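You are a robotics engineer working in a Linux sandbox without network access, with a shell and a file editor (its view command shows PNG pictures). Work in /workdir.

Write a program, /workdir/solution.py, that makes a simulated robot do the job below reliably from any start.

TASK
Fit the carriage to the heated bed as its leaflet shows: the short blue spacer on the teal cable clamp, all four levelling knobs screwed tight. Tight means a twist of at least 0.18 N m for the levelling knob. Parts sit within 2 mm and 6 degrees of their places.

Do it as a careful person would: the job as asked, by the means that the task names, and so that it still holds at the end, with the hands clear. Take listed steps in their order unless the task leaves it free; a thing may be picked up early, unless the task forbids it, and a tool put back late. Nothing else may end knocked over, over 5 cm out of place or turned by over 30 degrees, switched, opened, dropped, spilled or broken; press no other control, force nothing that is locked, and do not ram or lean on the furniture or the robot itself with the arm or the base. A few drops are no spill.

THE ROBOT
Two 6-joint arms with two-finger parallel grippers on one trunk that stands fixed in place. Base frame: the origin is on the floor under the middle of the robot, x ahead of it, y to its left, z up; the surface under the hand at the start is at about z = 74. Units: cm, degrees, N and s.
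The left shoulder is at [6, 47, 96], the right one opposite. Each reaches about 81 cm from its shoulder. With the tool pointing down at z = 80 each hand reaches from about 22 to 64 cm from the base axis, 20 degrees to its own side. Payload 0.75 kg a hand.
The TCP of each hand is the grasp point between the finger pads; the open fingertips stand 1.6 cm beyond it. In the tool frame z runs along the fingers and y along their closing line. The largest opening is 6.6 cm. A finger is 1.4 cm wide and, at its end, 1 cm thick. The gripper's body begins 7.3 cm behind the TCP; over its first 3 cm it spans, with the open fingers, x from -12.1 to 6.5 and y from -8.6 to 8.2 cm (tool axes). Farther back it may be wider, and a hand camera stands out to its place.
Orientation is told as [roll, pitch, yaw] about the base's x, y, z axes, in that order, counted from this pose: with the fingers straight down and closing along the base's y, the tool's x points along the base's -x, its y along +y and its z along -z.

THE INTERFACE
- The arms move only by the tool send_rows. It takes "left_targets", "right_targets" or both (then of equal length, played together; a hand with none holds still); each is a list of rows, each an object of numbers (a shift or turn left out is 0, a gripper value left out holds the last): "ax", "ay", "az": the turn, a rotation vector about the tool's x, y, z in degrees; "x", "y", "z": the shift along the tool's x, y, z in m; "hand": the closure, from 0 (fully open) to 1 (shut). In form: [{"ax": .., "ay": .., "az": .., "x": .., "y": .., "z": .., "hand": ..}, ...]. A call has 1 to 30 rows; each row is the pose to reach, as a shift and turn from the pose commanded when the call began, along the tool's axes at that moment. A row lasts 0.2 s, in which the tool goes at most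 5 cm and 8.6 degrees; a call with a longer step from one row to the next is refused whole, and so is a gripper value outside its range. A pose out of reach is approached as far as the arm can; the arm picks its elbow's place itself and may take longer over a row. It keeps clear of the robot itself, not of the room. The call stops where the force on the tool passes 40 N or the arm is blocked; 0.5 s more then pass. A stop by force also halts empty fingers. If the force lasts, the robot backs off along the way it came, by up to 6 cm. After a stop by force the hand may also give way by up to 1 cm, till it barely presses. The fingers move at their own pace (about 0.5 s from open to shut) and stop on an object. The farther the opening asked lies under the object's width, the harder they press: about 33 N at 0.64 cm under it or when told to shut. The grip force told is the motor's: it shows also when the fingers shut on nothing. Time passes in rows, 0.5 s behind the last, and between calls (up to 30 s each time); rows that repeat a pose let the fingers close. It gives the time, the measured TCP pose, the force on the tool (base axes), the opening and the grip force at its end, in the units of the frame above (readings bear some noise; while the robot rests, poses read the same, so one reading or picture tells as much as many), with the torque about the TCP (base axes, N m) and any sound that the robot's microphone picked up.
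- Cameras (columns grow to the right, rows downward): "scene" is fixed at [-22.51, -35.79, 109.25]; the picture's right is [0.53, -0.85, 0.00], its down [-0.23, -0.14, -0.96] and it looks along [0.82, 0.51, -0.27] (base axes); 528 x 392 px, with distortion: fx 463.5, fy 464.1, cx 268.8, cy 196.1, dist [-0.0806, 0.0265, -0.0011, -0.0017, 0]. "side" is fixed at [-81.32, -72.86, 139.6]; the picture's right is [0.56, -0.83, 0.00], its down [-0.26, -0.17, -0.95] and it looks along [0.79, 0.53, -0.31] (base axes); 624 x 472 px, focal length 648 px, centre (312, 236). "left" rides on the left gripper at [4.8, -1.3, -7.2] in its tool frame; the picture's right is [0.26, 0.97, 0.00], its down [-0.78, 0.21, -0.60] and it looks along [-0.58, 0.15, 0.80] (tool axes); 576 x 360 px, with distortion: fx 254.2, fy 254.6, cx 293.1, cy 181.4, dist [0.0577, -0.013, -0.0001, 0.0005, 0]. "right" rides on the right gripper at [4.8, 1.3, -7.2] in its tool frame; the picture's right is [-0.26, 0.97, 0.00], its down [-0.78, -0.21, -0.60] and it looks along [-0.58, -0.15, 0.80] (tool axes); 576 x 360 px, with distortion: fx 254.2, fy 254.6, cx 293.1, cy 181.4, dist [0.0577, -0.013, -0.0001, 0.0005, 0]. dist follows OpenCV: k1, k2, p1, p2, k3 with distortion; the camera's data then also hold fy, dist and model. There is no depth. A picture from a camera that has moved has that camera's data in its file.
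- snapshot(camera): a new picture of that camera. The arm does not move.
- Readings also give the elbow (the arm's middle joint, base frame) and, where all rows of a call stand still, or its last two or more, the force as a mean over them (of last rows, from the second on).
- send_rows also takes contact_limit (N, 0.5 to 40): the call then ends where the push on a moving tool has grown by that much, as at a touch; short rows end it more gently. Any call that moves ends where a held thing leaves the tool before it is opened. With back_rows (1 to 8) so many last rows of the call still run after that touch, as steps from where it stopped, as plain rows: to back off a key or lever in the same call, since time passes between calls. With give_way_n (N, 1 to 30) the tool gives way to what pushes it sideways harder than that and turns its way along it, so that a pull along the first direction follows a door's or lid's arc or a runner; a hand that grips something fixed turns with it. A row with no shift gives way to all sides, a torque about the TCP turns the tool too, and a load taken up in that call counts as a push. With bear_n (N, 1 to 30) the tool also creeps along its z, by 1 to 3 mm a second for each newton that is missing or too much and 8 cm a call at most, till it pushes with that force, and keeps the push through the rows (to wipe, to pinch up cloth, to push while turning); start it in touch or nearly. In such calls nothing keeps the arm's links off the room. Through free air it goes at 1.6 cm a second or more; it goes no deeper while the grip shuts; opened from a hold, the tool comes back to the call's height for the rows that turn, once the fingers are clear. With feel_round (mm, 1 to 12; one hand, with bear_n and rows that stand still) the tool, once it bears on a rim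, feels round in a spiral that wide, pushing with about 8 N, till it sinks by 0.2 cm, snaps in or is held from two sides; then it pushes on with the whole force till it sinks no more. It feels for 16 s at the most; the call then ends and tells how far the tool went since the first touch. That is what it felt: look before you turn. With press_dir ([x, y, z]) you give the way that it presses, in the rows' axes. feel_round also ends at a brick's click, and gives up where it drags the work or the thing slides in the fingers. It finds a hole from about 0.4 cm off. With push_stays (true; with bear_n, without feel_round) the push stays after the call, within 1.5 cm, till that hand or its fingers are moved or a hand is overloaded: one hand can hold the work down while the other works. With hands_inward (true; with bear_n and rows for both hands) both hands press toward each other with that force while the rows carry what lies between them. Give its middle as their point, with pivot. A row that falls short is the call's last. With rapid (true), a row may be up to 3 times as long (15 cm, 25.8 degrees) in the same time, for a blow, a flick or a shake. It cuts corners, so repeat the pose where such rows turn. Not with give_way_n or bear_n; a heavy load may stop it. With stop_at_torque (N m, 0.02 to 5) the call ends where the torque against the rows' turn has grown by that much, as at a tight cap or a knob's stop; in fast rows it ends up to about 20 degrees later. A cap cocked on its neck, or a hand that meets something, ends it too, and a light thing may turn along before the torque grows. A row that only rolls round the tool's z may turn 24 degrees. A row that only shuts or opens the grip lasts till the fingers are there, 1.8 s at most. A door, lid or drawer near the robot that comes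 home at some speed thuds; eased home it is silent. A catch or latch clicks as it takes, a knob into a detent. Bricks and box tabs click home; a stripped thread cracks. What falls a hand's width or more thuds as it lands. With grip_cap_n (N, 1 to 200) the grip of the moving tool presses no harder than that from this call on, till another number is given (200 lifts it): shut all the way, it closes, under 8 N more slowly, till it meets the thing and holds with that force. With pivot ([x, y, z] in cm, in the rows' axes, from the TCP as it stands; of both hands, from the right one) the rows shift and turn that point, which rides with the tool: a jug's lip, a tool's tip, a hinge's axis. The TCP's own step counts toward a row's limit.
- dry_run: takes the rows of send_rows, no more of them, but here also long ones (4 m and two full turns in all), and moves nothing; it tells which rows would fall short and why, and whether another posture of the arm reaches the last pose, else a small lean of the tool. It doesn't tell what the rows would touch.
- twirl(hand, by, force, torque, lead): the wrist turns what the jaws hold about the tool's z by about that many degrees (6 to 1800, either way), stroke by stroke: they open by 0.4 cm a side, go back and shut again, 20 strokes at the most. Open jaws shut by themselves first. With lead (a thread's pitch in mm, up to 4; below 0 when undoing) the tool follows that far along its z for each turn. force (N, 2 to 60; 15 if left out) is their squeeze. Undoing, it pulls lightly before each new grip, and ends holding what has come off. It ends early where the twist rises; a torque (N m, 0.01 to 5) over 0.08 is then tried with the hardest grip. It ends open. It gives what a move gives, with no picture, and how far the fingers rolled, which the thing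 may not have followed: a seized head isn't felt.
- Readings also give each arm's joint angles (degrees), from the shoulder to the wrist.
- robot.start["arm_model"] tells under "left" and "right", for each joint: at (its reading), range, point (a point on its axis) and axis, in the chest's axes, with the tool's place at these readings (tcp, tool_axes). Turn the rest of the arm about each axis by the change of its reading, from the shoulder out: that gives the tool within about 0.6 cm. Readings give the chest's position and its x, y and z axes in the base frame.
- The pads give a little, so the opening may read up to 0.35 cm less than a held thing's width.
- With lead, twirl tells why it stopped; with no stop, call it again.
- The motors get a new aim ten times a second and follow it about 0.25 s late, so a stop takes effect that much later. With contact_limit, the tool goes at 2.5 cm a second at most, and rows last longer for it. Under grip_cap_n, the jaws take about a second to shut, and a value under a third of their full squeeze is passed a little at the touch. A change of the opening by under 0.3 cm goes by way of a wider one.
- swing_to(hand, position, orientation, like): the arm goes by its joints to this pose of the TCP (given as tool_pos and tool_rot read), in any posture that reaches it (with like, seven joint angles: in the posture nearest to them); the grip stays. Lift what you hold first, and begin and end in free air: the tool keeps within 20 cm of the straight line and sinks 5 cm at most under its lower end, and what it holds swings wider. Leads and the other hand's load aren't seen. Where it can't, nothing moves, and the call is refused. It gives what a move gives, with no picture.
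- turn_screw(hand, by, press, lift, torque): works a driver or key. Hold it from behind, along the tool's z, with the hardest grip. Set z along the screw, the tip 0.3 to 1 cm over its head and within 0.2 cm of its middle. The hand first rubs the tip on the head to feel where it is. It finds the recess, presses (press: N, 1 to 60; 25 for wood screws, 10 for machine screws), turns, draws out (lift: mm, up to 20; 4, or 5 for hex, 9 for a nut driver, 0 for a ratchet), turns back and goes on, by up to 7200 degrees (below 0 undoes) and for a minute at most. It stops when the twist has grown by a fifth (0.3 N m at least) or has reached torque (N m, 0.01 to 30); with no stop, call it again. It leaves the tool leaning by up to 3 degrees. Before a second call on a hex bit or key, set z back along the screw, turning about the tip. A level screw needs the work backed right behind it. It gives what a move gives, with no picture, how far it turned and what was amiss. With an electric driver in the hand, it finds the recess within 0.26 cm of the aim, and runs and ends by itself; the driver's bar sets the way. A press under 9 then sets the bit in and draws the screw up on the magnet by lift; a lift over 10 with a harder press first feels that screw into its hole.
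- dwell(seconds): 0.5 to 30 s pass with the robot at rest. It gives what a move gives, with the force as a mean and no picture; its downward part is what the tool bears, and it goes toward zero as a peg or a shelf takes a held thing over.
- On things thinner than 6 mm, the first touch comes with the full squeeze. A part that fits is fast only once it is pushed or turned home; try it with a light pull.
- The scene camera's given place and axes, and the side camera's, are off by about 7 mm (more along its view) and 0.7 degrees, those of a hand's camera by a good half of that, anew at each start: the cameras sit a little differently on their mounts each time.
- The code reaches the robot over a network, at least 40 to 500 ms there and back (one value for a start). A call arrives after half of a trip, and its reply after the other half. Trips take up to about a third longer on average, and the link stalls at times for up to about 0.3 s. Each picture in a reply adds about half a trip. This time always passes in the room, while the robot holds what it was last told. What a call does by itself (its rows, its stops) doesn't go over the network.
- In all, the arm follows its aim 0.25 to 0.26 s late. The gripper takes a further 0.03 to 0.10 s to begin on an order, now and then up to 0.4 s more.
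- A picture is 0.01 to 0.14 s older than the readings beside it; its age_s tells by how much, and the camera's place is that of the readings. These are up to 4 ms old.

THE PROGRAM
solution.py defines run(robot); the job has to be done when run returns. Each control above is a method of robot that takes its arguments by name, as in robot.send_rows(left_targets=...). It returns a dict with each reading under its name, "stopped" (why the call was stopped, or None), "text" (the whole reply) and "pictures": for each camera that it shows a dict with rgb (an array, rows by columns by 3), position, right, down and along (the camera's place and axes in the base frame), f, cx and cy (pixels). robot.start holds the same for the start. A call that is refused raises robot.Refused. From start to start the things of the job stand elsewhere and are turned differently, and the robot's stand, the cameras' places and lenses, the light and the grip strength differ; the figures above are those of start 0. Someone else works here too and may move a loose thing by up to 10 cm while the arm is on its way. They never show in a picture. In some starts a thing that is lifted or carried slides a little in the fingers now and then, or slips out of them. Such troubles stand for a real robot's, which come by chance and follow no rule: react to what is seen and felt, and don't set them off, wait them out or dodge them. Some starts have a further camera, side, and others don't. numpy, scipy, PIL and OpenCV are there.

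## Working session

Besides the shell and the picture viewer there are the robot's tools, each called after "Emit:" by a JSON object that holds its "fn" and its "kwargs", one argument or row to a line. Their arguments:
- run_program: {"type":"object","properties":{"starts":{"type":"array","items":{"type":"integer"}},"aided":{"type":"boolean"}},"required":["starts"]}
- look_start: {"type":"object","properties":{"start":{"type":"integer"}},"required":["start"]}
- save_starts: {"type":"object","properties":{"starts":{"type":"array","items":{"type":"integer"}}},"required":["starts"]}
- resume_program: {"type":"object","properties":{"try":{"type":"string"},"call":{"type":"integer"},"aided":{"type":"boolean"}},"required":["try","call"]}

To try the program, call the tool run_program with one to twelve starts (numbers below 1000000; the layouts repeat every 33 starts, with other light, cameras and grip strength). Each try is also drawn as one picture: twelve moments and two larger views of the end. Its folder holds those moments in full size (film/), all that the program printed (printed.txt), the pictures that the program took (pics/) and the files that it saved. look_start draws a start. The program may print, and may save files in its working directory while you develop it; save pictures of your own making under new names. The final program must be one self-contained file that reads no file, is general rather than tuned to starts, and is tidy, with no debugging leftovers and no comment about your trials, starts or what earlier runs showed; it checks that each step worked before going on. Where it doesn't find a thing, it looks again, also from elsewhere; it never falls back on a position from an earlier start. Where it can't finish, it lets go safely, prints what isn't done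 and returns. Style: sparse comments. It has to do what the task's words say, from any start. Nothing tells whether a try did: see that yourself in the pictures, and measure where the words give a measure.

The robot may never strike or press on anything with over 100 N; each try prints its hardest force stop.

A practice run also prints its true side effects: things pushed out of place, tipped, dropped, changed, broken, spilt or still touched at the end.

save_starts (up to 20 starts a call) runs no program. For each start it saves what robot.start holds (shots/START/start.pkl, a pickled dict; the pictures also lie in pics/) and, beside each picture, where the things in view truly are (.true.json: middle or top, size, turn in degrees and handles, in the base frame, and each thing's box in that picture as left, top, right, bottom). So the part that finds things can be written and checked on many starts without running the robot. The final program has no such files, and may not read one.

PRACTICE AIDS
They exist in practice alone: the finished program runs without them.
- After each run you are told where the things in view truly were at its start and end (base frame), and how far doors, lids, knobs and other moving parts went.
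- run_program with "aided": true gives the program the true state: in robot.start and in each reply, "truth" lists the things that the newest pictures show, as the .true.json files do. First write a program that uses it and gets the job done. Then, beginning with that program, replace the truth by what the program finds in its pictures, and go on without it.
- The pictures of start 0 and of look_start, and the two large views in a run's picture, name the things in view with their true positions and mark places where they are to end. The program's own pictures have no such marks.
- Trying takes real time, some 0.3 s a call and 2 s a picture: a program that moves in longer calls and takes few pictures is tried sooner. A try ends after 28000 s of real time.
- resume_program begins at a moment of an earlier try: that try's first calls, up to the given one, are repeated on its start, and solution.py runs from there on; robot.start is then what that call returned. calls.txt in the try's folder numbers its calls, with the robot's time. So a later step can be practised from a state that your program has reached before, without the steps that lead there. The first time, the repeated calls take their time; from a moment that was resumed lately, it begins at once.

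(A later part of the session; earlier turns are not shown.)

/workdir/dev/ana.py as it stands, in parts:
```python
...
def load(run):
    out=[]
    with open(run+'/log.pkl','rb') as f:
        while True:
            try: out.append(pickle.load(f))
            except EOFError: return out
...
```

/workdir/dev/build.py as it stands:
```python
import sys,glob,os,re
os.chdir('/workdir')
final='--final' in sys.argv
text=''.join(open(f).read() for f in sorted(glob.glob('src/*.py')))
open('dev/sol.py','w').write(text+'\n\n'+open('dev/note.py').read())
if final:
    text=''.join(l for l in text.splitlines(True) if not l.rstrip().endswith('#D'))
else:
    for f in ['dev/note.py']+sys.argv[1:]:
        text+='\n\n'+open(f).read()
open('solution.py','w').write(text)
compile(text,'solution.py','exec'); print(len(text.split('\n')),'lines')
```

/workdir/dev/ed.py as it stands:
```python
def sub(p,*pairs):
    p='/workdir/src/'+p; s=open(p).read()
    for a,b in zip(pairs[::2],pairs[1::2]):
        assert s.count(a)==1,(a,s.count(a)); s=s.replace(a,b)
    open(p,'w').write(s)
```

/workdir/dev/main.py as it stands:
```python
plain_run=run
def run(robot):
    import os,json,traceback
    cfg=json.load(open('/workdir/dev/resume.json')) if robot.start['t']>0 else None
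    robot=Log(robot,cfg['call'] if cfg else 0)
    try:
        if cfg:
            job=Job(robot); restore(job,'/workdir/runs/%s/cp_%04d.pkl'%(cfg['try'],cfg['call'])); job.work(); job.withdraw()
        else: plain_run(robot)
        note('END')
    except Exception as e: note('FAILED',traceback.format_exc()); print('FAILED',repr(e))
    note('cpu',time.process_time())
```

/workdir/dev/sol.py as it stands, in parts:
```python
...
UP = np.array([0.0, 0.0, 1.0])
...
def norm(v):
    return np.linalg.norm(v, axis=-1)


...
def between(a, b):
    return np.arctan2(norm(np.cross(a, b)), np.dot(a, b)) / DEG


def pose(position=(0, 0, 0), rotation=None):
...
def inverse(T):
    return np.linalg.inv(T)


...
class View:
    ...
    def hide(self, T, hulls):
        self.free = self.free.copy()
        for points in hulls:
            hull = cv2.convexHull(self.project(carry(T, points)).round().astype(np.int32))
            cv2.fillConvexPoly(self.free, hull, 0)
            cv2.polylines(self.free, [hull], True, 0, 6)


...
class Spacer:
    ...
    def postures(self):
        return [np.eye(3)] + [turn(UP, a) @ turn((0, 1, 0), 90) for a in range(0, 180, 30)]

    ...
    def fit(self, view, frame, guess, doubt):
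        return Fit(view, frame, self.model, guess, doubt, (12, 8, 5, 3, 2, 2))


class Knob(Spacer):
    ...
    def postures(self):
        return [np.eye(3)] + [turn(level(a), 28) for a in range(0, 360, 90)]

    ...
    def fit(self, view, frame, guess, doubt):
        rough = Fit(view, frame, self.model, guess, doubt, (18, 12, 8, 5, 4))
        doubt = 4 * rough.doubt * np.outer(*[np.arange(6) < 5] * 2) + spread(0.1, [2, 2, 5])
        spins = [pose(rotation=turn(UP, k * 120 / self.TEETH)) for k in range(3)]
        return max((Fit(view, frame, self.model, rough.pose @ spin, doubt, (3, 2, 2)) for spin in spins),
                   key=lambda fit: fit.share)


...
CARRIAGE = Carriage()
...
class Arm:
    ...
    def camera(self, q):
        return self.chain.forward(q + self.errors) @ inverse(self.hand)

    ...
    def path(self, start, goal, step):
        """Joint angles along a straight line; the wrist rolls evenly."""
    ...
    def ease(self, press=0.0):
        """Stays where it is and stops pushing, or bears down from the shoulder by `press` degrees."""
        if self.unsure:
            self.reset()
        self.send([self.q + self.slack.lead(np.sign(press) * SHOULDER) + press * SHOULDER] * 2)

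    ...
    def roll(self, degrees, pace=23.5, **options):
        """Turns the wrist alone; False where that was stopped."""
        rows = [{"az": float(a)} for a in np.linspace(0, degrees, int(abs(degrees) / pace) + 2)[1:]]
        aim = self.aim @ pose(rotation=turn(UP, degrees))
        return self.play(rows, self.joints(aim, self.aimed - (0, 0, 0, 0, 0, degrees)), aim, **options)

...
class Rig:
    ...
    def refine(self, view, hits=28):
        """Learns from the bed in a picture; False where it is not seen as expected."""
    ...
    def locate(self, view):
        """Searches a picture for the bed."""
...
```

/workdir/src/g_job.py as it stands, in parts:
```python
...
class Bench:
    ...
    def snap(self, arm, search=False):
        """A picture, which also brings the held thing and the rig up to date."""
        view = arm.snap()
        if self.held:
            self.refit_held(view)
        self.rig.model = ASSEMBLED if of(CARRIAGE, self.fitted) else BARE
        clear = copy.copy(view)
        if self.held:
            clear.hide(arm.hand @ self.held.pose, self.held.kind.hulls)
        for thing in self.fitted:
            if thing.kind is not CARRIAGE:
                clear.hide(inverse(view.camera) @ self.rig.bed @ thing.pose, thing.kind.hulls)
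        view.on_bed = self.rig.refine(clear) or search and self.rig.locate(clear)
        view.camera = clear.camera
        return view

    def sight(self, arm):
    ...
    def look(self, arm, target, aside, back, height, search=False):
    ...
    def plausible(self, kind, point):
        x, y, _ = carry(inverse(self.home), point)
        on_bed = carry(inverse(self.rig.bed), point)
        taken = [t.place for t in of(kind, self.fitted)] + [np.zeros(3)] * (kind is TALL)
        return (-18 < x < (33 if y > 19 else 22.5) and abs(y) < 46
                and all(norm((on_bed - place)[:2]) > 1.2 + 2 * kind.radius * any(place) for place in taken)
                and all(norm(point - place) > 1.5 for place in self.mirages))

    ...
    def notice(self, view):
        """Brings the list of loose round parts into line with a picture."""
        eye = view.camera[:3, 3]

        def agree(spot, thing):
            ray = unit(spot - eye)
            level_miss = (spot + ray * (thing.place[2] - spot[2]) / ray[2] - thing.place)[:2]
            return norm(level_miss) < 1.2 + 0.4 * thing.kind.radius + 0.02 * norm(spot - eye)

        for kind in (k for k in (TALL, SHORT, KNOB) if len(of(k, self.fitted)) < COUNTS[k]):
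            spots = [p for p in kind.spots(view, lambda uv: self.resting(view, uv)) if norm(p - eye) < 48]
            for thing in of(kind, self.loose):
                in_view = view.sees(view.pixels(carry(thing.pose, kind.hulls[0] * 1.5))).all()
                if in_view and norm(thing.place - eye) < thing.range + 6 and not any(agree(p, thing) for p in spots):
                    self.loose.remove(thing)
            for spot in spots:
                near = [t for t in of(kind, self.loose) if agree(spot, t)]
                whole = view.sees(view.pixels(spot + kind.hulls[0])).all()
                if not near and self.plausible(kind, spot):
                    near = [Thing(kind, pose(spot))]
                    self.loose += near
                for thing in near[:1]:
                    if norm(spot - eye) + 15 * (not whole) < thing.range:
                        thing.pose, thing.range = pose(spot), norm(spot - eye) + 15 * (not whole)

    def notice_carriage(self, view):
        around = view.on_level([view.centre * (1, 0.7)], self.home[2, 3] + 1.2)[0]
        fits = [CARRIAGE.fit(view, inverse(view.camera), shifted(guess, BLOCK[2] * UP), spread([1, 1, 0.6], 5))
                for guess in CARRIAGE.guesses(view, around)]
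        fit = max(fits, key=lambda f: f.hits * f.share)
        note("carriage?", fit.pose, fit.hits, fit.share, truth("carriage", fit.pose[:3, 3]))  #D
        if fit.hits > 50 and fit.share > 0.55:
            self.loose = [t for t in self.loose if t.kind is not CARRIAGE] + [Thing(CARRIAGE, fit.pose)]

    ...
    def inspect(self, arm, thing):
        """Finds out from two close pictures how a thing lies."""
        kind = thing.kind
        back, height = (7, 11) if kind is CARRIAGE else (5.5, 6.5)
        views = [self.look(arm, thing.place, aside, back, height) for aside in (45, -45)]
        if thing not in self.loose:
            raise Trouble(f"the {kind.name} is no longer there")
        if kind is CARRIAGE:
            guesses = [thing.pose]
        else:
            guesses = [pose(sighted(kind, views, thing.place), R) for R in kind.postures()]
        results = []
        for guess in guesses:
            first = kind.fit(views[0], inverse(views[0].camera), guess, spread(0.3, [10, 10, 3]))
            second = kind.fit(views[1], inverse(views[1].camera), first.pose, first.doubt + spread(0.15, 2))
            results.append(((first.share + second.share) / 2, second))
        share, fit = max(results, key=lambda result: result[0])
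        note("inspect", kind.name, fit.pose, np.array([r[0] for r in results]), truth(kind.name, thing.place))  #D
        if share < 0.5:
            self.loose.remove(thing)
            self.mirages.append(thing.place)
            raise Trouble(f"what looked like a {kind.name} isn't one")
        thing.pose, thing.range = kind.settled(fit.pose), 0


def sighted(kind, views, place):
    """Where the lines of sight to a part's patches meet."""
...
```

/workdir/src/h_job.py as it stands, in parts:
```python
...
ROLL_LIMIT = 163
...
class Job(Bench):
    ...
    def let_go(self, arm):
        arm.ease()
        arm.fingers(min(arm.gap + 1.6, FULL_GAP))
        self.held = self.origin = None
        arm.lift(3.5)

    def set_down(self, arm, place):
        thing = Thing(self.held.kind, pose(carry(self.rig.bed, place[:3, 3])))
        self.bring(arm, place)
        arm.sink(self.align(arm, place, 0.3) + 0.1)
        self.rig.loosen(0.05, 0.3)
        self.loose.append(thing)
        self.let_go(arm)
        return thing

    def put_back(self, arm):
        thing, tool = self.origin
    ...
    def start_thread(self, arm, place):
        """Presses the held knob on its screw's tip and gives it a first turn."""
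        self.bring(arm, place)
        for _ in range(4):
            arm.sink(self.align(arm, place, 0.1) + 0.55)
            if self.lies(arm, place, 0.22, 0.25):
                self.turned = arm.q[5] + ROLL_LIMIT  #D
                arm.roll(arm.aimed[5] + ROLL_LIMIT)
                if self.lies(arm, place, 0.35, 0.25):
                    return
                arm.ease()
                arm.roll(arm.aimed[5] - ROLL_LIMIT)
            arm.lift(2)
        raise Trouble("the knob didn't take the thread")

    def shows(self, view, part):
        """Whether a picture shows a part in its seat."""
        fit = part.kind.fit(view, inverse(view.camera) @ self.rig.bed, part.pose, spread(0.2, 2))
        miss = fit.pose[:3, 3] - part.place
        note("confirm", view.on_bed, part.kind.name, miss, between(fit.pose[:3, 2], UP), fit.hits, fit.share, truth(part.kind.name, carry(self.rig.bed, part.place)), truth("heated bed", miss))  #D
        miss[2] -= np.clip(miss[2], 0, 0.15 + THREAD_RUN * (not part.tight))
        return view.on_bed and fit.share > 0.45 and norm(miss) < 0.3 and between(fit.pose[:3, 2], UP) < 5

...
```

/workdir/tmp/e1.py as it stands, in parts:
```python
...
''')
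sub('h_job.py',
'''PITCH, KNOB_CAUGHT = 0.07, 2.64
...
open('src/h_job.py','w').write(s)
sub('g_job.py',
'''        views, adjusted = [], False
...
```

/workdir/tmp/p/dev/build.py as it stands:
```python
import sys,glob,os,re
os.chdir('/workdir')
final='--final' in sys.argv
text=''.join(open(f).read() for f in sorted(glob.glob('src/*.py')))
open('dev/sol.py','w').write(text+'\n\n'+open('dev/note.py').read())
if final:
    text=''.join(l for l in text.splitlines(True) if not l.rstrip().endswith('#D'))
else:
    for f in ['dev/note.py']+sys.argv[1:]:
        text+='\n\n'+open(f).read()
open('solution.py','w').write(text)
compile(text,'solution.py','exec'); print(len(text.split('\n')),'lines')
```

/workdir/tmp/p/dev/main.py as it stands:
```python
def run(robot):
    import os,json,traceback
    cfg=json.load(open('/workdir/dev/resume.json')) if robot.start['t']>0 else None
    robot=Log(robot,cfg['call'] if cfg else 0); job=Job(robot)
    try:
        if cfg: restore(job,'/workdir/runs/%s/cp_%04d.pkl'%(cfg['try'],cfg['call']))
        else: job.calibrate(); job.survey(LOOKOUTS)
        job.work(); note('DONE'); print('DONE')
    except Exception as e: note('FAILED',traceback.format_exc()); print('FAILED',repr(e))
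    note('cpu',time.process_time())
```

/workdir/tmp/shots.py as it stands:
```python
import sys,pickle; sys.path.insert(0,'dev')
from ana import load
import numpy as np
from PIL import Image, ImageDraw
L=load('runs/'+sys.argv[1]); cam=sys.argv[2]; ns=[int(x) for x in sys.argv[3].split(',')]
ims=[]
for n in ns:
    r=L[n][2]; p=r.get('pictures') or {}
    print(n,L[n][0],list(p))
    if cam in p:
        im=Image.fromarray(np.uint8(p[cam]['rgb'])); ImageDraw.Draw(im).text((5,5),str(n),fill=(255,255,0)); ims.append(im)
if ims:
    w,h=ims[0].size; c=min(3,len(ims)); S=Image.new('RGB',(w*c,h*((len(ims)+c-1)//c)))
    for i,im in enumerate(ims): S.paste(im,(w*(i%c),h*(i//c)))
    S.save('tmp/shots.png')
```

```bash
cd /workdir; python3 - <<'E'
import pickle,numpy as np
np.set_printoptions(precision=2,suppress=True)
for n in (499,533):
    st=pickle.load(open('runs/029_start21/cp_%04d.pkl'%n,'rb')); b=st['rig']['bed'][:3,3]
    print(n,b,[(k[:5],T[:3,3]-b,round(r,1)) for k,T,r in st['loose']],st['job']['mirages'])
E
grep -a -h "confirm True carriage" runs/02[25789]_*/notes.txt | sed -E 's/.*\] ([0-9.]+) ([0-9]+) ([0-9.]+) TRUE.*/\3 \2/' | cut -c1-12 | sort -n | head -20 | tr '\n' ';'; echo; for k in "tall spacer" "short spacer" "levelling knob"; do grep -a -h "confirm True $k" runs/02[25789]_*/notes.txt | sed -E 's/.*\] ([0-9.]+) ([0-9]+) ([0-9.]+) TRUE.*/\3/' | cut -c1-4| sort -n | head -40 | tr '\n' ' '; echo; done; python3 tmp/shots.py 029_start21 left 499,501,504 >/dev/null; grep -a -n "snapshot" runs/029_start21/calls.txt | awk -F'[: ]+' '$1>492 && $1<503' | cut -c1-80
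```

```text
499 [41.45 -0.5  75.21] [('level', array([13.98, 29.63,  0.19]), np.float64(26.2))] []
533 [41.5  -0.32 75.19] [('level', array([-4.67, -0.17,  2.95]), np.float64(17.1))] []
0.19 53;0.29 65;0.33 91;0.36 106;0.52 39;0.56 176;0.80 126;0.81 122;0.81 127;0.82 133;0.83 114;0.84 175;0.85 110;0.86 185;0.86 198;0.86 199;0.87 193;0.88 175;0.88 200;0.89 167;
0.00 0.00 0.00 0.00 0.00 0.00 0.00 0.00 0.00 0.00 0.00 0.00 0.00 0.00 0.00 0.00 0.00 0.00 0.00 0.00 0.00 0.00 0.00 0.63 0.63 0.67 0.69 0.69 0.69 0.69 0.69 0.70 0.70 0.70 0.71 0.71 0.71 0.71 0.71 0.71 
0.00 0.00 0.00 0.00 0.00 0.00 0.00 0.00 0.00 0.00 0.00 0.00 0.00 0.00 0.00 0.00 0.50 0.50 0.53 0.53 0.56 0.60 0.60 0.61 0.61 0.63 0.63 0.63 0.65 0.65 0.65 0.65 0.66 0.66 0.66 0.66 0.66 0.66 0.66 0.66 
0.00 0.00 0.00 0.00 0.00 0.00 0.00 0.00 0.00 0.00 0.00 0.00 0.00 0.00 0.00 0.00 0.00 0.00 0.00 0.00 0.00 0.00 0.00 0.02 0.15 0.20 0.52 0.73 0.80 0.82 0.83 0.83 0.84 0.85 0.85 0.85 0.86 0.86 0.86 0.87 
499:499 1161.0 s snapshot
501:501 1166.8 s snapshot
```

```bash
cd /workdir; grep -a -H "confirm True carriage" runs/02[25789]_*/notes.txt | grep -a -E " 0\.[1-5][0-9] TRUE" | cut -c6-200; awk '$1>=492 && $1<=500' runs/029_start21/calls.txt | cut -c1-60; python3 tmp/shots.py 029_start21 left 497,499,501,503
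```

```text
027_start68/notes.txt: 227  467 confirm True carriage [0.38 0.24 0.14] 1.28 53 0.19 TRUE [60.5, -26.9, 76.6] y-9 t5 TRUE [51.3, 1.8, 76.5] y-96 t0
027_start68/notes.txt: 229  471 confirm True carriage [-0.52 -0.08 -0.19] 1.78 106 0.36 TRUE [60.5, -26.9, 76.6] y-9 t5 TRUE [51.3, 1.8, 76.5] y-96 t0
029_start12/notes.txt: 223  394 confirm True carriage [-0.04  0.03  0.02] 0.36 39 0.52 TRUE [39.7, -19.9, 76.9] y10 t0 TRUE [41.9, 0.5, 76.5] y-90 t0
029_start7/notes.txt: 215  402 confirm True carriage [-0.67 -0.04  0.13] 1.63 65 0.29 TRUE [39.0, -21.2, 76.9] y-101 t0 TRUE [42.0, 0.8, 76.5] y-90 t0
029_start7/notes.txt: 217  407 confirm True carriage [-0.19 -0.51  0.51] 3.35 91 0.33 TRUE [39.0, -21.2, 76.9] y-101 t0 TRUE [42.0, 0.8, 76.5] y-90 t0
029_start7/notes.txt: 222  416 confirm True carriage [ 0.02  0.01 -0.37] 0.62 176 0.56 TRUE [39.0, -21.2, 76.9] y-101 t0 TRUE [42.0, 0.8, 76.5] y-90 t0
492 1147.5 s send_rows
493 1148.5 s swing_to
494 1149.8 s send_rows
495 1151.2 s send_rows
496 1153.0 s send_rows
497 1157.9 s send_rows
498 1160.7 s send_rows
499 1161.0 s snapshot
500 1166.5 s send_rows
497 send_rows []
499 snapshot ['left']
501 snapshot ['left']
503 send_rows []
```

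View /workdir/tmp/shots.png

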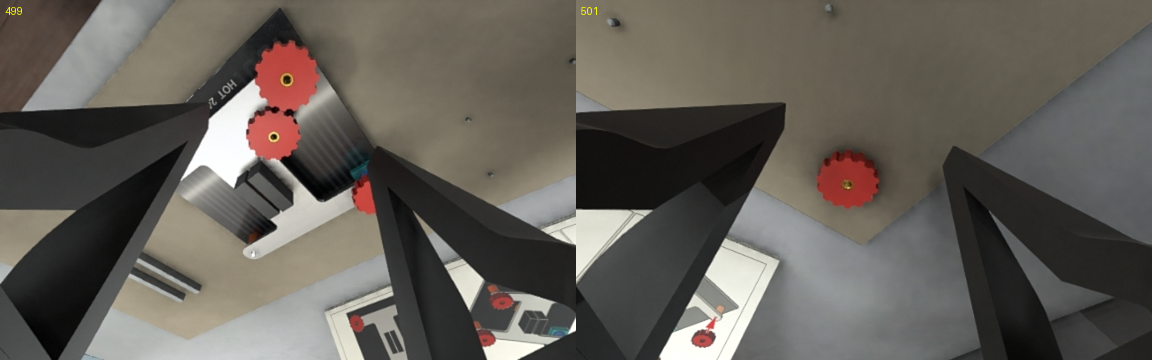

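```bash
cd /workdir; grep -a -h "carriage?" runs/02[25789]_*/notes.txt | sed -E 's/.*> ([0-9]+) ([0-9.]+) .*/\2:\1/' | sort -n | head -24 | tr '\n' ' '; echo; grep -a -h "inspect carriage" runs/02[25789]_*/notes.txt | sed -E 's/.*> \[([0-9. ]+)\].*/\1/' | sort -n | head -12 | tr '\n' ' '; echo;  grep -a -h "hover carriage" runs/02[25789]_*/notes.txt | sed -E 's/.*\] ([0-9]+) ([0-9.]+) .*/\2/' | sort -n | head -12 | tr '\n' ' '; cat > tmp/e.py <<'E'
import sys; sys.path.insert(0,'/workdir/dev')
from ed import sub
sub('g_job.py','''        clear = copy.copy(view)
        if self.held:
            clear.hide(arm.hand @ self.held.pose, self.held.kind.hulls)
        for thing in self.fitted:
            if thing.kind is not CARRIAGE:
                clear.hide(inverse(view.camera) @ self.rig.bed @ thing.pose, thing.kind.hulls)
        view.on_bed = self.rig.refine(clear) or search and self.rig.locate(clear)
        view.camera = clear.camera
        return view
''','''        clear = self.masked(view)
        view.on_bed = self.rig.refine(clear) or search and self.rig.locate(clear)
        view.camera = clear.camera
        return view

    def masked(self, view):
        """A picture without the held thing and the round parts that are fitted."""
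        view = copy.copy(view)
        if self.held:
            view.hide(view.arm.hand @ self.held.pose, self.held.kind.hulls)
        for thing in self.fitted:
            if thing.kind is not CARRIAGE:
                view.hide(inverse(view.camera) @ self.rig.bed @ thing.pose, thing.kind.hulls)
        return view
''','''        eye = view.camera[:3, 3]

        def agree''','''        view, eye = self.masked(view), view.camera[:3, 3]

        def agree''','1.2 + 2 * kind.radius * any(place)','1.2 + kind.radius * any(place)',
'''            guesses = [pose(sighted(kind, views, thing.place), R) for R in kind.postures()]''',
'''            guesses = [pose(sighted(kind, views, thing.place), R) for R in kind.postures()]''',
'''        views = [self.look(arm, thing.place, aside, back, height) for aside in (45, -45)]''',
'''        views = [self.masked(self.look(arm, thing.place, aside, back, height)) for aside in (45, -45)]''')
sub('h_job.py','''        return view.on_bed and fit.share > 0.45 and norm(miss) < 0.3 and between(fit.pose[:3, 2], UP) < 5''',
'''        seen = view.on_bed and fit.share > (0.68 if part.kind is CARRIAGE else 0.45)
        return seen and norm(miss) < 0.3 and between(fit.pose[:3, 2], UP) < 5''',
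'''        self.loose.append(thing)
        self.let_go(arm)

    def lies''','''        self.loose.append(thing)
        self.pending = None
        self.let_go(arm)

    def lies''',
'''                arm.roll(arm.aimed[5] + ROLL_LIMIT)
                if self.lies(arm, place, 0.35, 0.25):
                    return
                arm.ease()
                arm.roll(arm.aimed[5] - ROLL_LIMIT)
''','''                origin, self.origin = self.origin, None  # a threaded knob is not to be put back
                arm.roll(arm.aimed[5] + ROLL_LIMIT)
                if self.lies(arm, place, 0.35, 0.25):
                    return
                arm.ease()
                arm.roll(arm.aimed[5] - ROLL_LIMIT)
                self.origin = origin
''')
E
python3 tmp/e.py; python3 dev/build.py dev/main.py
```

```text
0.75:224 0.76:227 0.78:203 0.79:205 0.80:192 0.81:195 0.82:214 0.82:218 0.82:234 0.83:186 0.83:262 0.84:188 0.84:227 0.84:238 0.84:260 0.84:261 0.84:266 0.85:233 0.86:145 0.86:271 0.87:256 0.88:258 0.88:263 0.88:269 
0.8 0.81 0.82 0.83 0.83 0.83 0.83 0.83 0.83 0.84 0.84 0.84 
0.75 0.78 0.79 0.79 0.81 0.81 0.82 0.84 0.88 0.88 0.89 0.89 2080 lines
```

```bash
cd /workdir; sed -i 's/if fit.hits > 50 and fit.share > 0.55:/if fit.hits > 50 and fit.share > 0.62:/' src/g_job.py; python3 dev/build.py dev/main.py; rm -f runs/029_*/log.pkl runs/028_*/log.pkl; df -h . | tail -1
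```

```text
2080 lines
/dev/vda        252G  2.8G   79G   4% /
```

Emit:
{"fn": "run_program", "kwargs": {
  "starts": [200,201,202,203,204,205,206,207,208,209,210,211],
  "aided": true
}}

```text
start 200: the program ran to its end; ended at 1717 s after 812 calls; force stops 0; side effects: none; picture: runs/030_start200/film.png
truly, at the start (base frame, cm): tall spacer middle [36.5, 12.9, 74.9], turned 86.0 degrees; tall spacer middle [68.4, 27.8, 75.7], turned -97.0 degrees; tall spacer middle [58.3, 28.7, 75.7], turned 100.0 degrees; short spacer middle [64.5, -8.6, 75.4], turned -47.0 degrees; bed carriage middle [53.5, -25.4, 76.8], turned 14.0 degrees; levelling knob middle [47.7, 13.2, 75.5], turned -108.0 degrees; levelling knob middle [38.8, 20.5, 75.5], turned -86.0 degrees; levelling knob middle [46.5, 32.2, 75.5], turned 146.0 degrees; levelling knob middle [64.4, 32.4, 75.5], turned 178.0 degrees; heated bed middle [51.9, 0.5, 76.5], turned -90.0 degrees; heated bed kit board middle [54.0, 0.5, 74.9], turned -90.0 degrees
truly, at the end (base frame, cm): tall spacer middle [45.9, 7.8, 76.2], turned 177.0 degrees; tall spacer middle [57.8, -6.7, 76.2], turned -162.0 degrees; tall spacer middle [45.7, -6.6, 76.2], turned 92.0 degrees; short spacer middle [57.9, 7.7, 76.5], turned 23.0 degrees; bed carriage middle [51.8, 0.6, 78.2], turned 90.0 degrees; levelling knob middle [45.7, -6.6, 78.2], turned 144.0 degrees; levelling knob middle [57.7, -6.7, 78.2], turned 84.0 degrees; levelling knob middle [45.9, 7.8, 78.2], turned -63.0 degrees; levelling knob middle [57.9, 7.7, 78.2], turned 100.0 degrees
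The carriage is fitted and all four knobs are tight.

start 201: the program ran to its end; ended at 1807 s after 712 calls; force stops 0; side effects: none; picture: runs/030_start201/film.png
truly, at the start (base frame, cm): tall spacer middle [43.5, 26.0, 75.7], turned 142.0 degrees; tall spacer middle [56.5, 6.3, 75.7], turned 132.0 degrees; tall spacer middle [56.5, -1.4, 75.7], turned -109.0 degrees; short spacer middle [52.0, 31.3, 75.4], turned 50.0 degrees; bed carriage middle [35.0, -18.4, 76.6], turned -115.0 degrees; levelling knob middle [59.7, 28.6, 75.5], turned -76.0 degrees; levelling knob middle [27.1, 22.6, 74.9], turned -120.0 degrees; levelling knob middle [54.6, 22.4, 75.5], turned 168.0 degrees; levelling knob middle [33.5, 22.2, 75.5], turned -11.0 degrees; heated bed middle [41.9, 5.5, 76.5], turned -90.0 degrees; heated bed kit board middle [44.0, 5.5, 74.9], turned -90.0 degrees
truly, at the end (base frame, cm): tall spacer middle [36.6, 13.6, 76.2], turned -17.0 degrees; tall spacer middle [36.4, -0.8, 76.2], turned 38.0 degrees; tall spacer middle [48.4, -1.0, 76.2], turned -155.0 degrees; short spacer middle [48.6, 13.4, 76.5], turned -163.0 degrees; bed carriage middle [42.5, 6.2, 78.2], turned 89.0 degrees; levelling knob middle [48.4, -1.0, 78.2], turned 72.0 degrees; levelling knob middle [36.6, 13.6, 78.2], turned 78.0 degrees; levelling knob middle [36.4, -0.8, 78.2], turned -126.0 degrees; levelling knob middle [48.6, 13.4, 78.2], turned 100.0 degrees; heated bed middle [42.9, 6.3, 76.5], turned -91.0 degrees; heated bed kit board middle [44.2, 5.4, 74.9], turned -90.0 degrees
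The carriage is fitted and all four knobs are tight.

start 202: the program ran to its end; ended at 1812 s after 713 calls; force stops 0; side effects: none; picture: runs/030_start202/film.png
truly, at the start (base frame, cm): tall spacer middle [59.4, 10.8, 75.7], turned -153.0 degrees; tall spacer middle [60.3, 36.4, 75.7], turned -41.0 degrees; tall spacer middle [31.0, 13.9, 74.8], turned -90.0 degrees; short spacer middle [38.4, 38.9, 75.4], turned -71.0 degrees; bed carriage middle [44.0, -18.2, 76.9], turned -17.0 degrees; levelling knob middle [32.5, 35.3, 75.3], turned 114.0 degrees; levelling knob middle [32.2, 26.9, 75.2], turned 100.0 degrees; levelling knob middle [53.9, 28.4, 75.5], turned -108.0 degrees; levelling knob middle [44.3, 22.1, 75.5], turned -71.0 degrees; heated bed middle [46.9, 5.5, 76.5], turned -90.0 degrees; heated bed kit board middle [49.0, 5.5, 74.9], turned -90.0 degrees
truly, at the end (base frame, cm): tall spacer middle [41.2, -0.9, 76.2], turned 126.0 degrees; tall spacer middle [53.2, -0.9, 76.2], turned -106.0 degrees; tall spacer middle [41.2, 13.5, 76.2], turned 177.0 degrees; short spacer middle [53.2, 13.5, 76.5], turned -162.0 degrees; bed carriage middle [47.3, 6.2, 78.2], turned -90.0 degrees; levelling knob middle [53.2, -0.9, 78.2], turned 13.0 degrees; levelling knob middle [53.2, 13.5, 78.2], turned 79.0 degrees; levelling knob middle [41.2, -0.9, 78.2], turned 29.0 degrees; levelling knob middle [41.2, 13.5, 78.2], turned 71.0 degrees; heated bed middle [47.6, 6.3, 76.5], turned -90.0 degrees; heated bed kit board middle [49.2, 5.4, 74.9], turned -90.0 degrees
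The carriage is fitted and all four knobs are tight.

start 203: the program ran to its end; ended at 1607 s after 744 calls; force stops 0; side effects: none; picture: runs/030_start203/film.png
truly, at the start (base frame, cm): tall spacer middle [50.7, 37.9, 75.7], turned -139.0 degrees; tall spacer middle [35.8, 24.0, 75.7], turned 172.0 degrees; tall spacer middle [53.7, -8.6, 75.7], turned -168.0 degrees; short spacer middle [46.0, 35.3, 75.4], turned -28.0 degrees; bed carriage middle [33.9, -18.9, 76.5], turned -76.0 degrees; levelling knob middle [28.8, 21.5, 75.5], turned 18.0 degrees; levelling knob middle [55.5, 10.4, 75.5], turned 72.0 degrees; levelling knob middle [38.1, 37.7, 75.5], turned 41.0 degrees; levelling knob middle [64.9, 32.6, 74.8], turned -81.0 degrees; heated bed middle [41.9, 5.5, 76.5], turned -90.0 degrees; heated bed kit board middle [44.0, 5.5, 74.9], turned -90.0 degrees
truly, at the end (base frame, cm): tall spacer middle [48.1, -0.9, 76.2], turned 162.0 degrees; bed carriage middle [42.1, 6.2, 78.2], turned -90.0 degrees; levelling knob middle [48.2, 13.4, 78.2], turned 51.0 degrees; levelling knob middle [36.1, -0.9, 78.2], turned -101.0 degrees; levelling knob middle [36.2, 13.5, 78.2], turned -176.0 degrees; levelling knob middle [48.1, -1.0, 78.2], turned -177.0 degrees; heated bed middle [42.5, 6.3, 76.5], turned -90.0 degrees; heated bed kit board middle [44.2, 5.4, 74.9], turned -90.0 degrees
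The carriage is fitted and all four knobs are tight.

start 204: the program ran to its end; ended at 1623 s after 688 calls; force stops 0; side effects: none; picture: runs/030_start204/film.png
truly, at the start (base frame, cm): tall spacer middle [41.1, 23.7, 75.7], turned 60.0 degrees; tall spacer middle [36.6, 27.4, 75.7], turned 8.0 degrees; tall spacer middle [29.2, 7.6, 75.7], turned -162.0 degrees; short spacer middle [39.2, 35.7, 75.4], turned 83.0 degrees; bed carriage middle [50.8, -22.7, 76.6], turned 6.0 degrees; levelling knob middle [56.4, 5.2, 75.5], turned 70.0 degrees; levelling knob middle [58.6, 18.2, 75.5], turned -150.0 degrees; levelling knob middle [43.0, 30.7, 75.5], turned -23.0 degrees; levelling knob middle [60.8, 26.6, 75.2], turned -5.0 degrees; heated bed middle [41.9, 5.5, 76.5], turned -90.0 degrees; heated bed kit board middle [44.0, 5.5, 74.9], turned -90.0 degrees; heated bed leaflet middle [75.8, -3.3, 87.3], turned -87.0 degrees
truly, at the end (base frame, cm): tall spacer middle [36.0, -1.3, 76.2], turned -150.0 degrees; tall spacer middle [48.1, -1.5, 76.2], turned 23.0 degrees; tall spacer middle [36.2, 13.0, 76.2], turned 38.0 degrees; short spacer middle [48.2, 12.8, 76.5], turned -125.0 degrees; bed carriage middle [42.1, 5.7, 78.2], turned -91.0 degrees; levelling knob middle [48.0, -1.5, 78.2], turned 45.0 degrees; levelling knob middle [36.0, -1.4, 78.2], turned -96.0 degrees; levelling knob middle [48.2, 12.9, 78.2], turned 88.0 degrees; levelling knob middle [36.2, 13.0, 78.2], turned -103.0 degrees; heated bed middle [42.5, 5.7, 76.5], turned -91.0 degrees; heated bed kit board middle [44.2, 5.4, 74.9], turned -90.0 degrees
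The carriage is fitted and all four knobs are tight.

start 205: the program ran to its end; ended at 1433 s after 668 calls; force stops 0; side effects: none; picture: runs/030_start205/film.png
truly, at the start (base frame, cm): tall spacer middle [48.2, 29.0, 75.7], turned -141.0 degrees; tall spacer middle [39.5, 34.3, 75.7], turned -125.0 degrees; tall spacer middle [58.1, 8.5, 75.7], turned -60.0 degrees; short spacer middle [54.2, 10.0, 75.4], turned 114.0 degrees; bed carriage middle [39.2, -21.1, 76.9], turned -101.0 degrees; levelling knob middle [31.7, 31.2, 75.5], turned 163.0 degrees; levelling knob middle [37.8, 23.9, 75.5], turned -111.0 degrees; levelling knob middle [59.8, 17.6, 75.5], turned 100.0 degrees; levelling knob middle [55.1, 28.3, 75.5], turned -177.0 degrees; heated bed middle [41.9, 0.5, 76.5], turned -90.0 degrees; heated bed kit board middle [44.0, 0.5, 74.9], turned -90.0 degrees; heated bed leaflet middle [73.7, -0.2, 87.3], turned -89.0 degrees
truly, at the end (base frame, cm): tall spacer middle [36.3, 7.6, 76.2], turned 50.0 degrees; tall spacer middle [36.6, -6.8, 76.2], turned 96.0 degrees; tall spacer middle [48.6, -6.6, 76.2], turned -55.0 degrees; short spacer middle [48.3, 7.8, 76.5], turned 134.0 degrees; bed carriage middle [42.5, 0.5, 78.2], turned 91.0 degrees; levelling knob middle [36.3, 7.6, 78.2], turned -56.0 degrees; levelling knob middle [48.3, 7.8, 78.2], turned -7.0 degrees; levelling knob middle [48.6, -6.6, 78.2], turned 69.0 degrees; levelling knob middle [36.6, -6.8, 78.2], turned -71.0 degrees; heated bed middle [42.8, 0.5, 76.5], turned -89.0 degrees; heated bed kit board middle [44.2, 0.5, 74.9], turned -90.0 degrees
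The carriage is fitted and all four knobs are tight.

start 206: the program ran to its end; ended at 1393 s after 649 calls; force stops 0; side effects: none; picture: runs/030_start206/film.png
truly, at the start (base frame, cm): tall spacer middle [53.5, 14.8, 75.7], turned 131.0 degrees; tall spacer middle [26.1, 19.5, 74.9], turned 45.0 degrees; tall spacer middle [56.8, 31.2, 75.7], turned 39.0 degrees; short spacer middle [46.1, 20.9, 75.4], turned 13.0 degrees; bed carriage middle [38.6, -26.1, 76.7], turned -158.0 degrees; levelling knob middle [34.8, 20.2, 75.5], turned -151.0 degrees; levelling knob middle [50.3, 30.9, 75.5], turned -73.0 degrees; levelling knob middle [70.1, 23.7, 74.8], turned -10.0 degrees; levelling knob middle [41.9, 13.4, 75.5], turned -178.0 degrees; heated bed middle [41.9, 0.5, 76.5], turned -90.0 degrees; heated bed kit board middle [44.0, 0.5, 74.9], turned -90.0 degrees; heated bed leaflet middle [73.2, -1.7, 87.3], turned -93.0 degrees
truly, at the end (base frame, cm): tall spacer middle [36.5, -7.3, 76.2], turned 143.0 degrees; tall spacer middle [36.2, 7.2, 76.2], turned 141.0 degrees; tall spacer middle [48.6, -6.9, 76.2], turned 70.0 degrees; short spacer middle [48.2, 7.4, 76.5], turned -65.0 degrees; bed carriage middle [42.4, 0.0, 78.2], turned 91.0 degrees; levelling knob middle [48.2, 7.4, 78.2], turned -48.0 degrees; levelling knob middle [36.6, -7.3, 78.2], turned 21.0 degrees; levelling knob middle [48.6, -7.0, 78.2], turned 106.0 degrees; levelling knob middle [36.2, 7.1, 78.2], turned -33.0 degrees; heated bed middle [42.8, 0.1, 76.5], turned -89.0 degrees; heated bed kit board middle [44.2, 0.5, 74.9], turned -90.0 degrees
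The carriage is fitted and all four knobs are tight.

start 207: the program ran to its end; ended at 1529 s after 695 calls; force stops 0; side effects: none; picture: runs/030_start207/film.png
truly, at the start (base frame, cm): tall spacer middle [34.7, 11.7, 75.7], turned 169.0 degrees; tall spacer middle [54.4, 5.5, 75.7], turned 27.0 degrees; tall spacer middle [52.2, 18.6, 75.7], turned -179.0 degrees; short spacer middle [26.5, 33.6, 74.6], turned -177.0 degrees; bed carriage middle [40.6, -24.7, 76.8], turned 21.0 degrees; levelling knob middle [55.2, 31.4, 75.5], turned 31.0 degrees; levelling knob middle [46.8, 25.8, 75.5], turned -92.0 degrees; levelling knob middle [36.6, 33.3, 75.5], turned 127.0 degrees; levelling knob middle [67.2, 26.9, 74.8], turned -172.0 degrees; heated bed middle [41.9, 0.5, 76.5], turned -90.0 degrees; heated bed kit board middle [44.0, 0.5, 74.9], turned -90.0 degrees; heated bed leaflet middle [76.8, -3.5, 87.3], turned -84.0 degrees
truly, at the end (base frame, cm): tall spacer middle [36.6, 7.2, 76.2], turned -15.0 degrees; tall spacer middle [48.9, -7.1, 76.2], turned -7.0 degrees; tall spacer middle [36.8, -7.3, 76.2], turned 42.0 degrees; short spacer middle [48.6, 7.3, 76.5], turned 14.0 degrees; bed carriage middle [42.7, 0.0, 78.2], turned -89.0 degrees; levelling knob middle [36.9, -7.3, 78.2], turned 138.0 degrees; levelling knob middle [36.6, 7.1, 78.2], turned 48.0 degrees; levelling knob middle [48.6, 7.3, 78.2], turned -119.0 degrees; levelling knob middle [48.9, -7.1, 78.2], turned -53.0 degrees; heated bed middle [43.1, 0.0, 76.5], turned -89.0 degrees; heated bed kit board middle [44.2, 0.5, 74.9], turned -90.0 degrees
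The carriage is fitted and all four knobs are tight.

start 208: the program ran to its end; ended at 1379 s after 658 calls; force stops 0; side effects: none; picture: runs/030_start208/film.png
truly, at the start (base frame, cm): tall spacer middle [33.1, 40.2, 75.7], turned 146.0 degrees; tall spacer middle [26.6, 42.4, 74.8], turned 88.0 degrees; tall spacer middle [41.0, 27.7, 75.7], turned -110.0 degrees; short spacer middle [26.2, 29.2, 74.6], turned -118.0 degrees; bed carriage middle [50.8, -13.1, 76.9], turned -14.0 degrees; levelling knob middle [41.7, 41.4, 75.5], turned -152.0 degrees; levelling knob middle [46.8, 25.7, 75.5], turned -145.0 degrees; levelling knob middle [55.3, 17.5, 75.5], turned 113.0 degrees; levelling knob middle [48.3, 39.6, 75.5], turned 172.0 degrees; heated bed middle [41.9, 10.5, 76.5], turned -90.0 degrees; heated bed kit board middle [44.0, 10.5, 74.9], turned -90.0 degrees; heated bed leaflet middle [78.7, 6.6, 87.3], turned -102.0 degrees
truly, at the end (base frame, cm): tall spacer middle [33.2, 19.2, 76.2], turned -17.0 degrees; tall spacer middle [44.9, 4.6, 76.2], turned 134.0 degrees; tall spacer middle [32.9, 4.8, 76.2], turned -117.0 degrees; short spacer middle [45.1, 19.0, 76.5], turned -88.0 degrees; bed carriage middle [39.0, 11.9, 78.2], turned 89.0 degrees; levelling knob middle [33.1, 19.2, 78.2], turned -19.0 degrees; levelling knob middle [45.1, 19.0, 78.2], turned -40.0 degrees; levelling knob middle [32.9, 4.8, 78.2], turned 145.0 degrees; levelling knob middle [44.9, 4.6, 78.2], turned -142.0 degrees; heated bed middle [39.4, 11.9, 76.5], turned -91.0 degrees; heated bed kit board middle [44.1, 10.3, 74.9], turned -90.0 degrees
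The carriage is fitted and all four knobs are tight.

start 209: the program ran to its end; ended at 1577 s after 740 calls; force stops 0; side effects: none; picture: runs/030_start209/film.png
truly, at the start (base frame, cm): tall spacer middle [62.5, -9.9, 75.7], turned -24.0 degrees; tall spacer middle [39.7, 32.2, 75.7], turned -64.0 degrees; tall spacer middle [31.3, -2.8, 74.9], turned -107.0 degrees; short spacer middle [46.2, 19.2, 75.4], turned -84.0 degrees; bed carriage middle [57.5, -25.9, 76.7], turned 18.0 degrees; levelling knob middle [41.8, 27.0, 75.5], turned -81.0 degrees; levelling knob middle [53.3, 14.9, 75.5], turned 164.0 degrees; levelling knob middle [54.0, 30.0, 75.5], turned 77.0 degrees; levelling knob middle [60.9, 24.0, 75.5], turned 94.0 degrees; heated bed middle [46.9, 0.5, 76.5], turned -90.0 degrees; heated bed kit board middle [49.0, 0.5, 74.9], turned -90.0 degrees
truly, at the end (base frame, cm): tall spacer middle [53.3, -6.9, 76.2], turned -47.0 degrees; tall spacer middle [41.3, -7.2, 76.2], turned -164.0 degrees; tall spacer middle [41.1, 7.2, 76.2], turned -28.0 degrees; short spacer middle [53.0, 7.4, 76.5], turned -175.0 degrees; bed carriage middle [47.2, 0.1, 78.2], turned 91.0 degrees; levelling knob middle [41.0, 7.2, 78.2], turned 76.0 degrees; levelling knob middle [41.4, -7.2, 78.2], turned -62.0 degrees; levelling knob middle [53.4, -6.9, 78.2], turned 58.0 degrees; levelling knob middle [53.0, 7.5, 78.2], turned -24.0 degrees; heated bed middle [47.6, 0.1, 76.5], turned -89.0 degrees
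The carriage is fitted and all four knobs are tight.

start 210: the program ran to its end; ended at 1518 s after 654 calls; force stops 0; side effects: none; picture: runs/030_start210/film.png
truly, at the start (base frame, cm): tall spacer middle [61.8, 8.4, 74.9], turned -14.0 degrees; tall spacer middle [48.6, 32.6, 75.7], turned 146.0 degrees; tall spacer middle [39.4, 19.0, 75.7], turned 159.0 degrees; short spacer middle [54.4, 33.5, 75.4], turned -38.0 degrees; bed carriage middle [39.6, -23.1, 76.9], turned 29.0 degrees; levelling knob middle [27.2, 8.4, 75.2], turned -90.0 degrees; levelling knob middle [28.5, -1.9, 75.5], turned 29.0 degrees; levelling knob middle [32.3, 30.4, 75.5], turned -26.0 degrees; levelling knob middle [56.1, 25.0, 75.5], turned 109.0 degrees; heated bed middle [41.9, 0.5, 76.5], turned -90.0 degrees; heated bed kit board middle [44.0, 0.5, 74.9], turned -90.0 degrees
truly, at the end (base frame, cm): tall spacer middle [48.7, -7.0, 76.2], turned -47.0 degrees; tall spacer middle [36.7, -7.2, 76.2], turned 93.0 degrees; tall spacer middle [36.4, 7.2, 76.2], turned 2.0 degrees; short spacer middle [48.4, 7.4, 76.5], turned -126.0 degrees; bed carriage middle [42.6, 0.1, 78.2], turned -89.0 degrees; levelling knob middle [36.4, 7.2, 78.2], turned 138.0 degrees; levelling knob middle [36.7, -7.2, 78.2], turned -153.0 degrees; levelling knob middle [48.4, 7.4, 78.2], turned 87.0 degrees; levelling knob middle [48.7, -7.0, 78.2], turned 123.0 degrees; heated bed middle [43.0, 0.1, 76.5], turned -89.0 degrees; heated bed kit board middle [44.2, 0.5, 74.9], turned -90.0 degrees
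The carriage is fitted and all four knobs are tight.

start 211: the program ran to its end; ended at 1614 s after 694 calls; force stops 0; side effects: none; picture: runs/030_start211/film.png
truly, at the start (base frame, cm): tall spacer middle [35.4, 21.5, 75.7], turned 13.0 degrees; tall spacer middle [54.1, 17.9, 75.7], turned 117.0 degrees; tall spacer middle [59.1, 20.0, 75.7], turned 146.0 degrees; short spacer middle [56.5, 28.0, 75.4], turned -14.0 degrees; bed carriage middle [46.0, -23.8, 76.9], turned -95.0 degrees; levelling knob middle [26.9, 12.3, 74.9], turned 142.0 degrees; levelling knob middle [47.7, 30.6, 75.5], turned -4.0 degrees; levelling knob middle [34.0, 32.5, 75.5], turned 77.0 degrees; levelling knob middle [41.7, 27.2, 75.5], turned -84.0 degrees; heated bed middle [41.9, 0.5, 76.5], turned -90.0 degrees; heated bed kit board middle [44.0, 0.5, 74.9], turned -90.0 degrees; heated bed leaflet middle [78.8, -2.4, 87.3], turned -91.0 degrees
truly, at the end (base frame, cm): tall spacer middle [36.2, 7.1, 76.2], turned -151.0 degrees; tall spacer middle [36.4, -7.4, 76.2], turned 117.0 degrees; tall spacer middle [48.4, -7.2, 76.2], turned 90.0 degrees; short spacer middle [48.1, 7.1, 76.5], turned -92.0 degrees; bed carriage middle [42.2, -0.2, 78.2], turned -89.0 degrees; levelling knob middle [36.2, 7.0, 78.2], turned 1.0 degrees; levelling knob middle [48.3, -7.2, 78.2], turned 73.0 degrees; levelling knob middle [36.3, -7.4, 78.2], turned 165.0 degrees; levelling knob middle [48.2, 7.2, 78.2], turned 20.0 degrees; heated bed middle [42.6, -0.1, 76.5], turned -89.0 degrees; heated bed kit board middle [44.2, 0.5, 74.9], turned -90.0 degrees
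The carriage is fitted and all four knobs are tight.
```

```bash
cd /workdir; python3 dev/sum.py 030
```

```text
030_start200 
     107 the tall spacer is no longer there
     223 what looked like a carriage isn't one
     K(2221 s1 f10 0.46 z0.01 78.2) K(2213 s1 f8 0.46 z0.08 78.2) K(2212 s1 f9 0.46 z0.06 78.2) K(2218 s1 f8 0.43 z0.08 78.2) t1717 seeks3
030_start201 
     109 the tall spacer is no longer there
     K(2209 s1 f8 0.45 z0.13 78.2) K(2209 s1 f5 0.52 z0.06 78.2) K(2214 s1 f8 0.50 z0.17 78.2) K(2210 s1 f7 0.47 z0.15 78.2) t1807 seeks2
030_start202 
     102 the tall spacer is no longer there
     K(2218 s1 f9 0.48 z-0.01 78.2) K(2214 s1 f8 0.53 z0.14 78.2) K(2214 s1 f7 0.47 z0.17 78.2) K(2215 s1 f7 0.50 z0.14 78.2) t1812 seeks0
030_start203 K(2211 s1 f6 0.47 z0.04 78.2) K(2223 s1 f7 0.59 z0.15 78.2) K(2220 s1 f8 0.52 z0.25 78.2) K(2232 s1 f9 0.55 z0.19 78.2) t1607 seeks2
030_start204 
     131 the short spacer is no longer there
     K(2204 s1 f7 0.46 z0.12 78.2) K(2203 s1 f7 0.54 z0.1 78.2) K(2199 s1 f7 0.46 z0.24 78.2) K(2210 s1 f6 0.46 z0.1 78.2) t1623 seeks0
030_start205 
     191 the levelling knob is no longer there
     K(2227 s1 f13 0.45 z-0.01 78.2) K(2188 s1 f6 0.47 z0.15 78.2) K(2221 s1 f7 0.51 z0.07 78.2) K(2215 s1 f7 0.45 z0.17 78.2) t1433 seeks2
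030_start206 K(2205 s1 f4 0.49 z0.03 78.2) K(2221 s1 f7 0.46 z0.07 78.2) K(2209 s1 f8 0.44 z0.22 78.2) K(2211 s1 f7 0.47 z0.2 78.2) t1393 seeks2
030_start207 
     80 the tall spacer is no longer there
     167 the carriage is no longer there
     177 what looked like a carriage isn't one
     K(2225 s1 f10 0.46 z0.04 78.2) K(2209 s1 f6 0.47 z0.05 78.2) K(2218 s1 f7 0.44 z0.14 78.2) K(2212 s1 f7 0.45 z0.15 78.2) t1529 seeks0
030_start208 K(2226 s1 f7 0.48 z0.15 78.2) K(2213 s1 f7 0.43 z0.1 78.2) K(2224 s1 f8 0.50 z0.06 78.2) K(2217 s1 f7 0.46 z0.15 78.2) t1378 seeks0
030_start209 
     116 the tall spacer can't be brought to the bed
     K(2208 s1 f6 0.49 z0. 78.2) K(2209 s1 f5 0.47 z0.11 78.2) K(2221 s1 f9 0.44 z0.19 78.2) K(2205 s1 f4 0.43 z0.04 78.2) t1576 seeks2
030_start210 K(2209 s1 f5 0.47 z0.07 78.2) K(2200 s1 f7 0.49 z-0.02 78.2) K(2209 s1 f6 0.47 z0.07 78.2) K(2219 s1 f8 0.50 z0.09 78.2) t1518 seeks1
030_start211 
     130 the short spacer is no longer there
     K(2217 s1 f7 0.46 z0.03 78.2) K(2219 s1 f6 0.52 z0.03 78.2) K(2201 s1 f8 0.44 z0.17 78.2) K(2209 s1 f7 0.51 z0.21 78.2) t1613 seeks0
```

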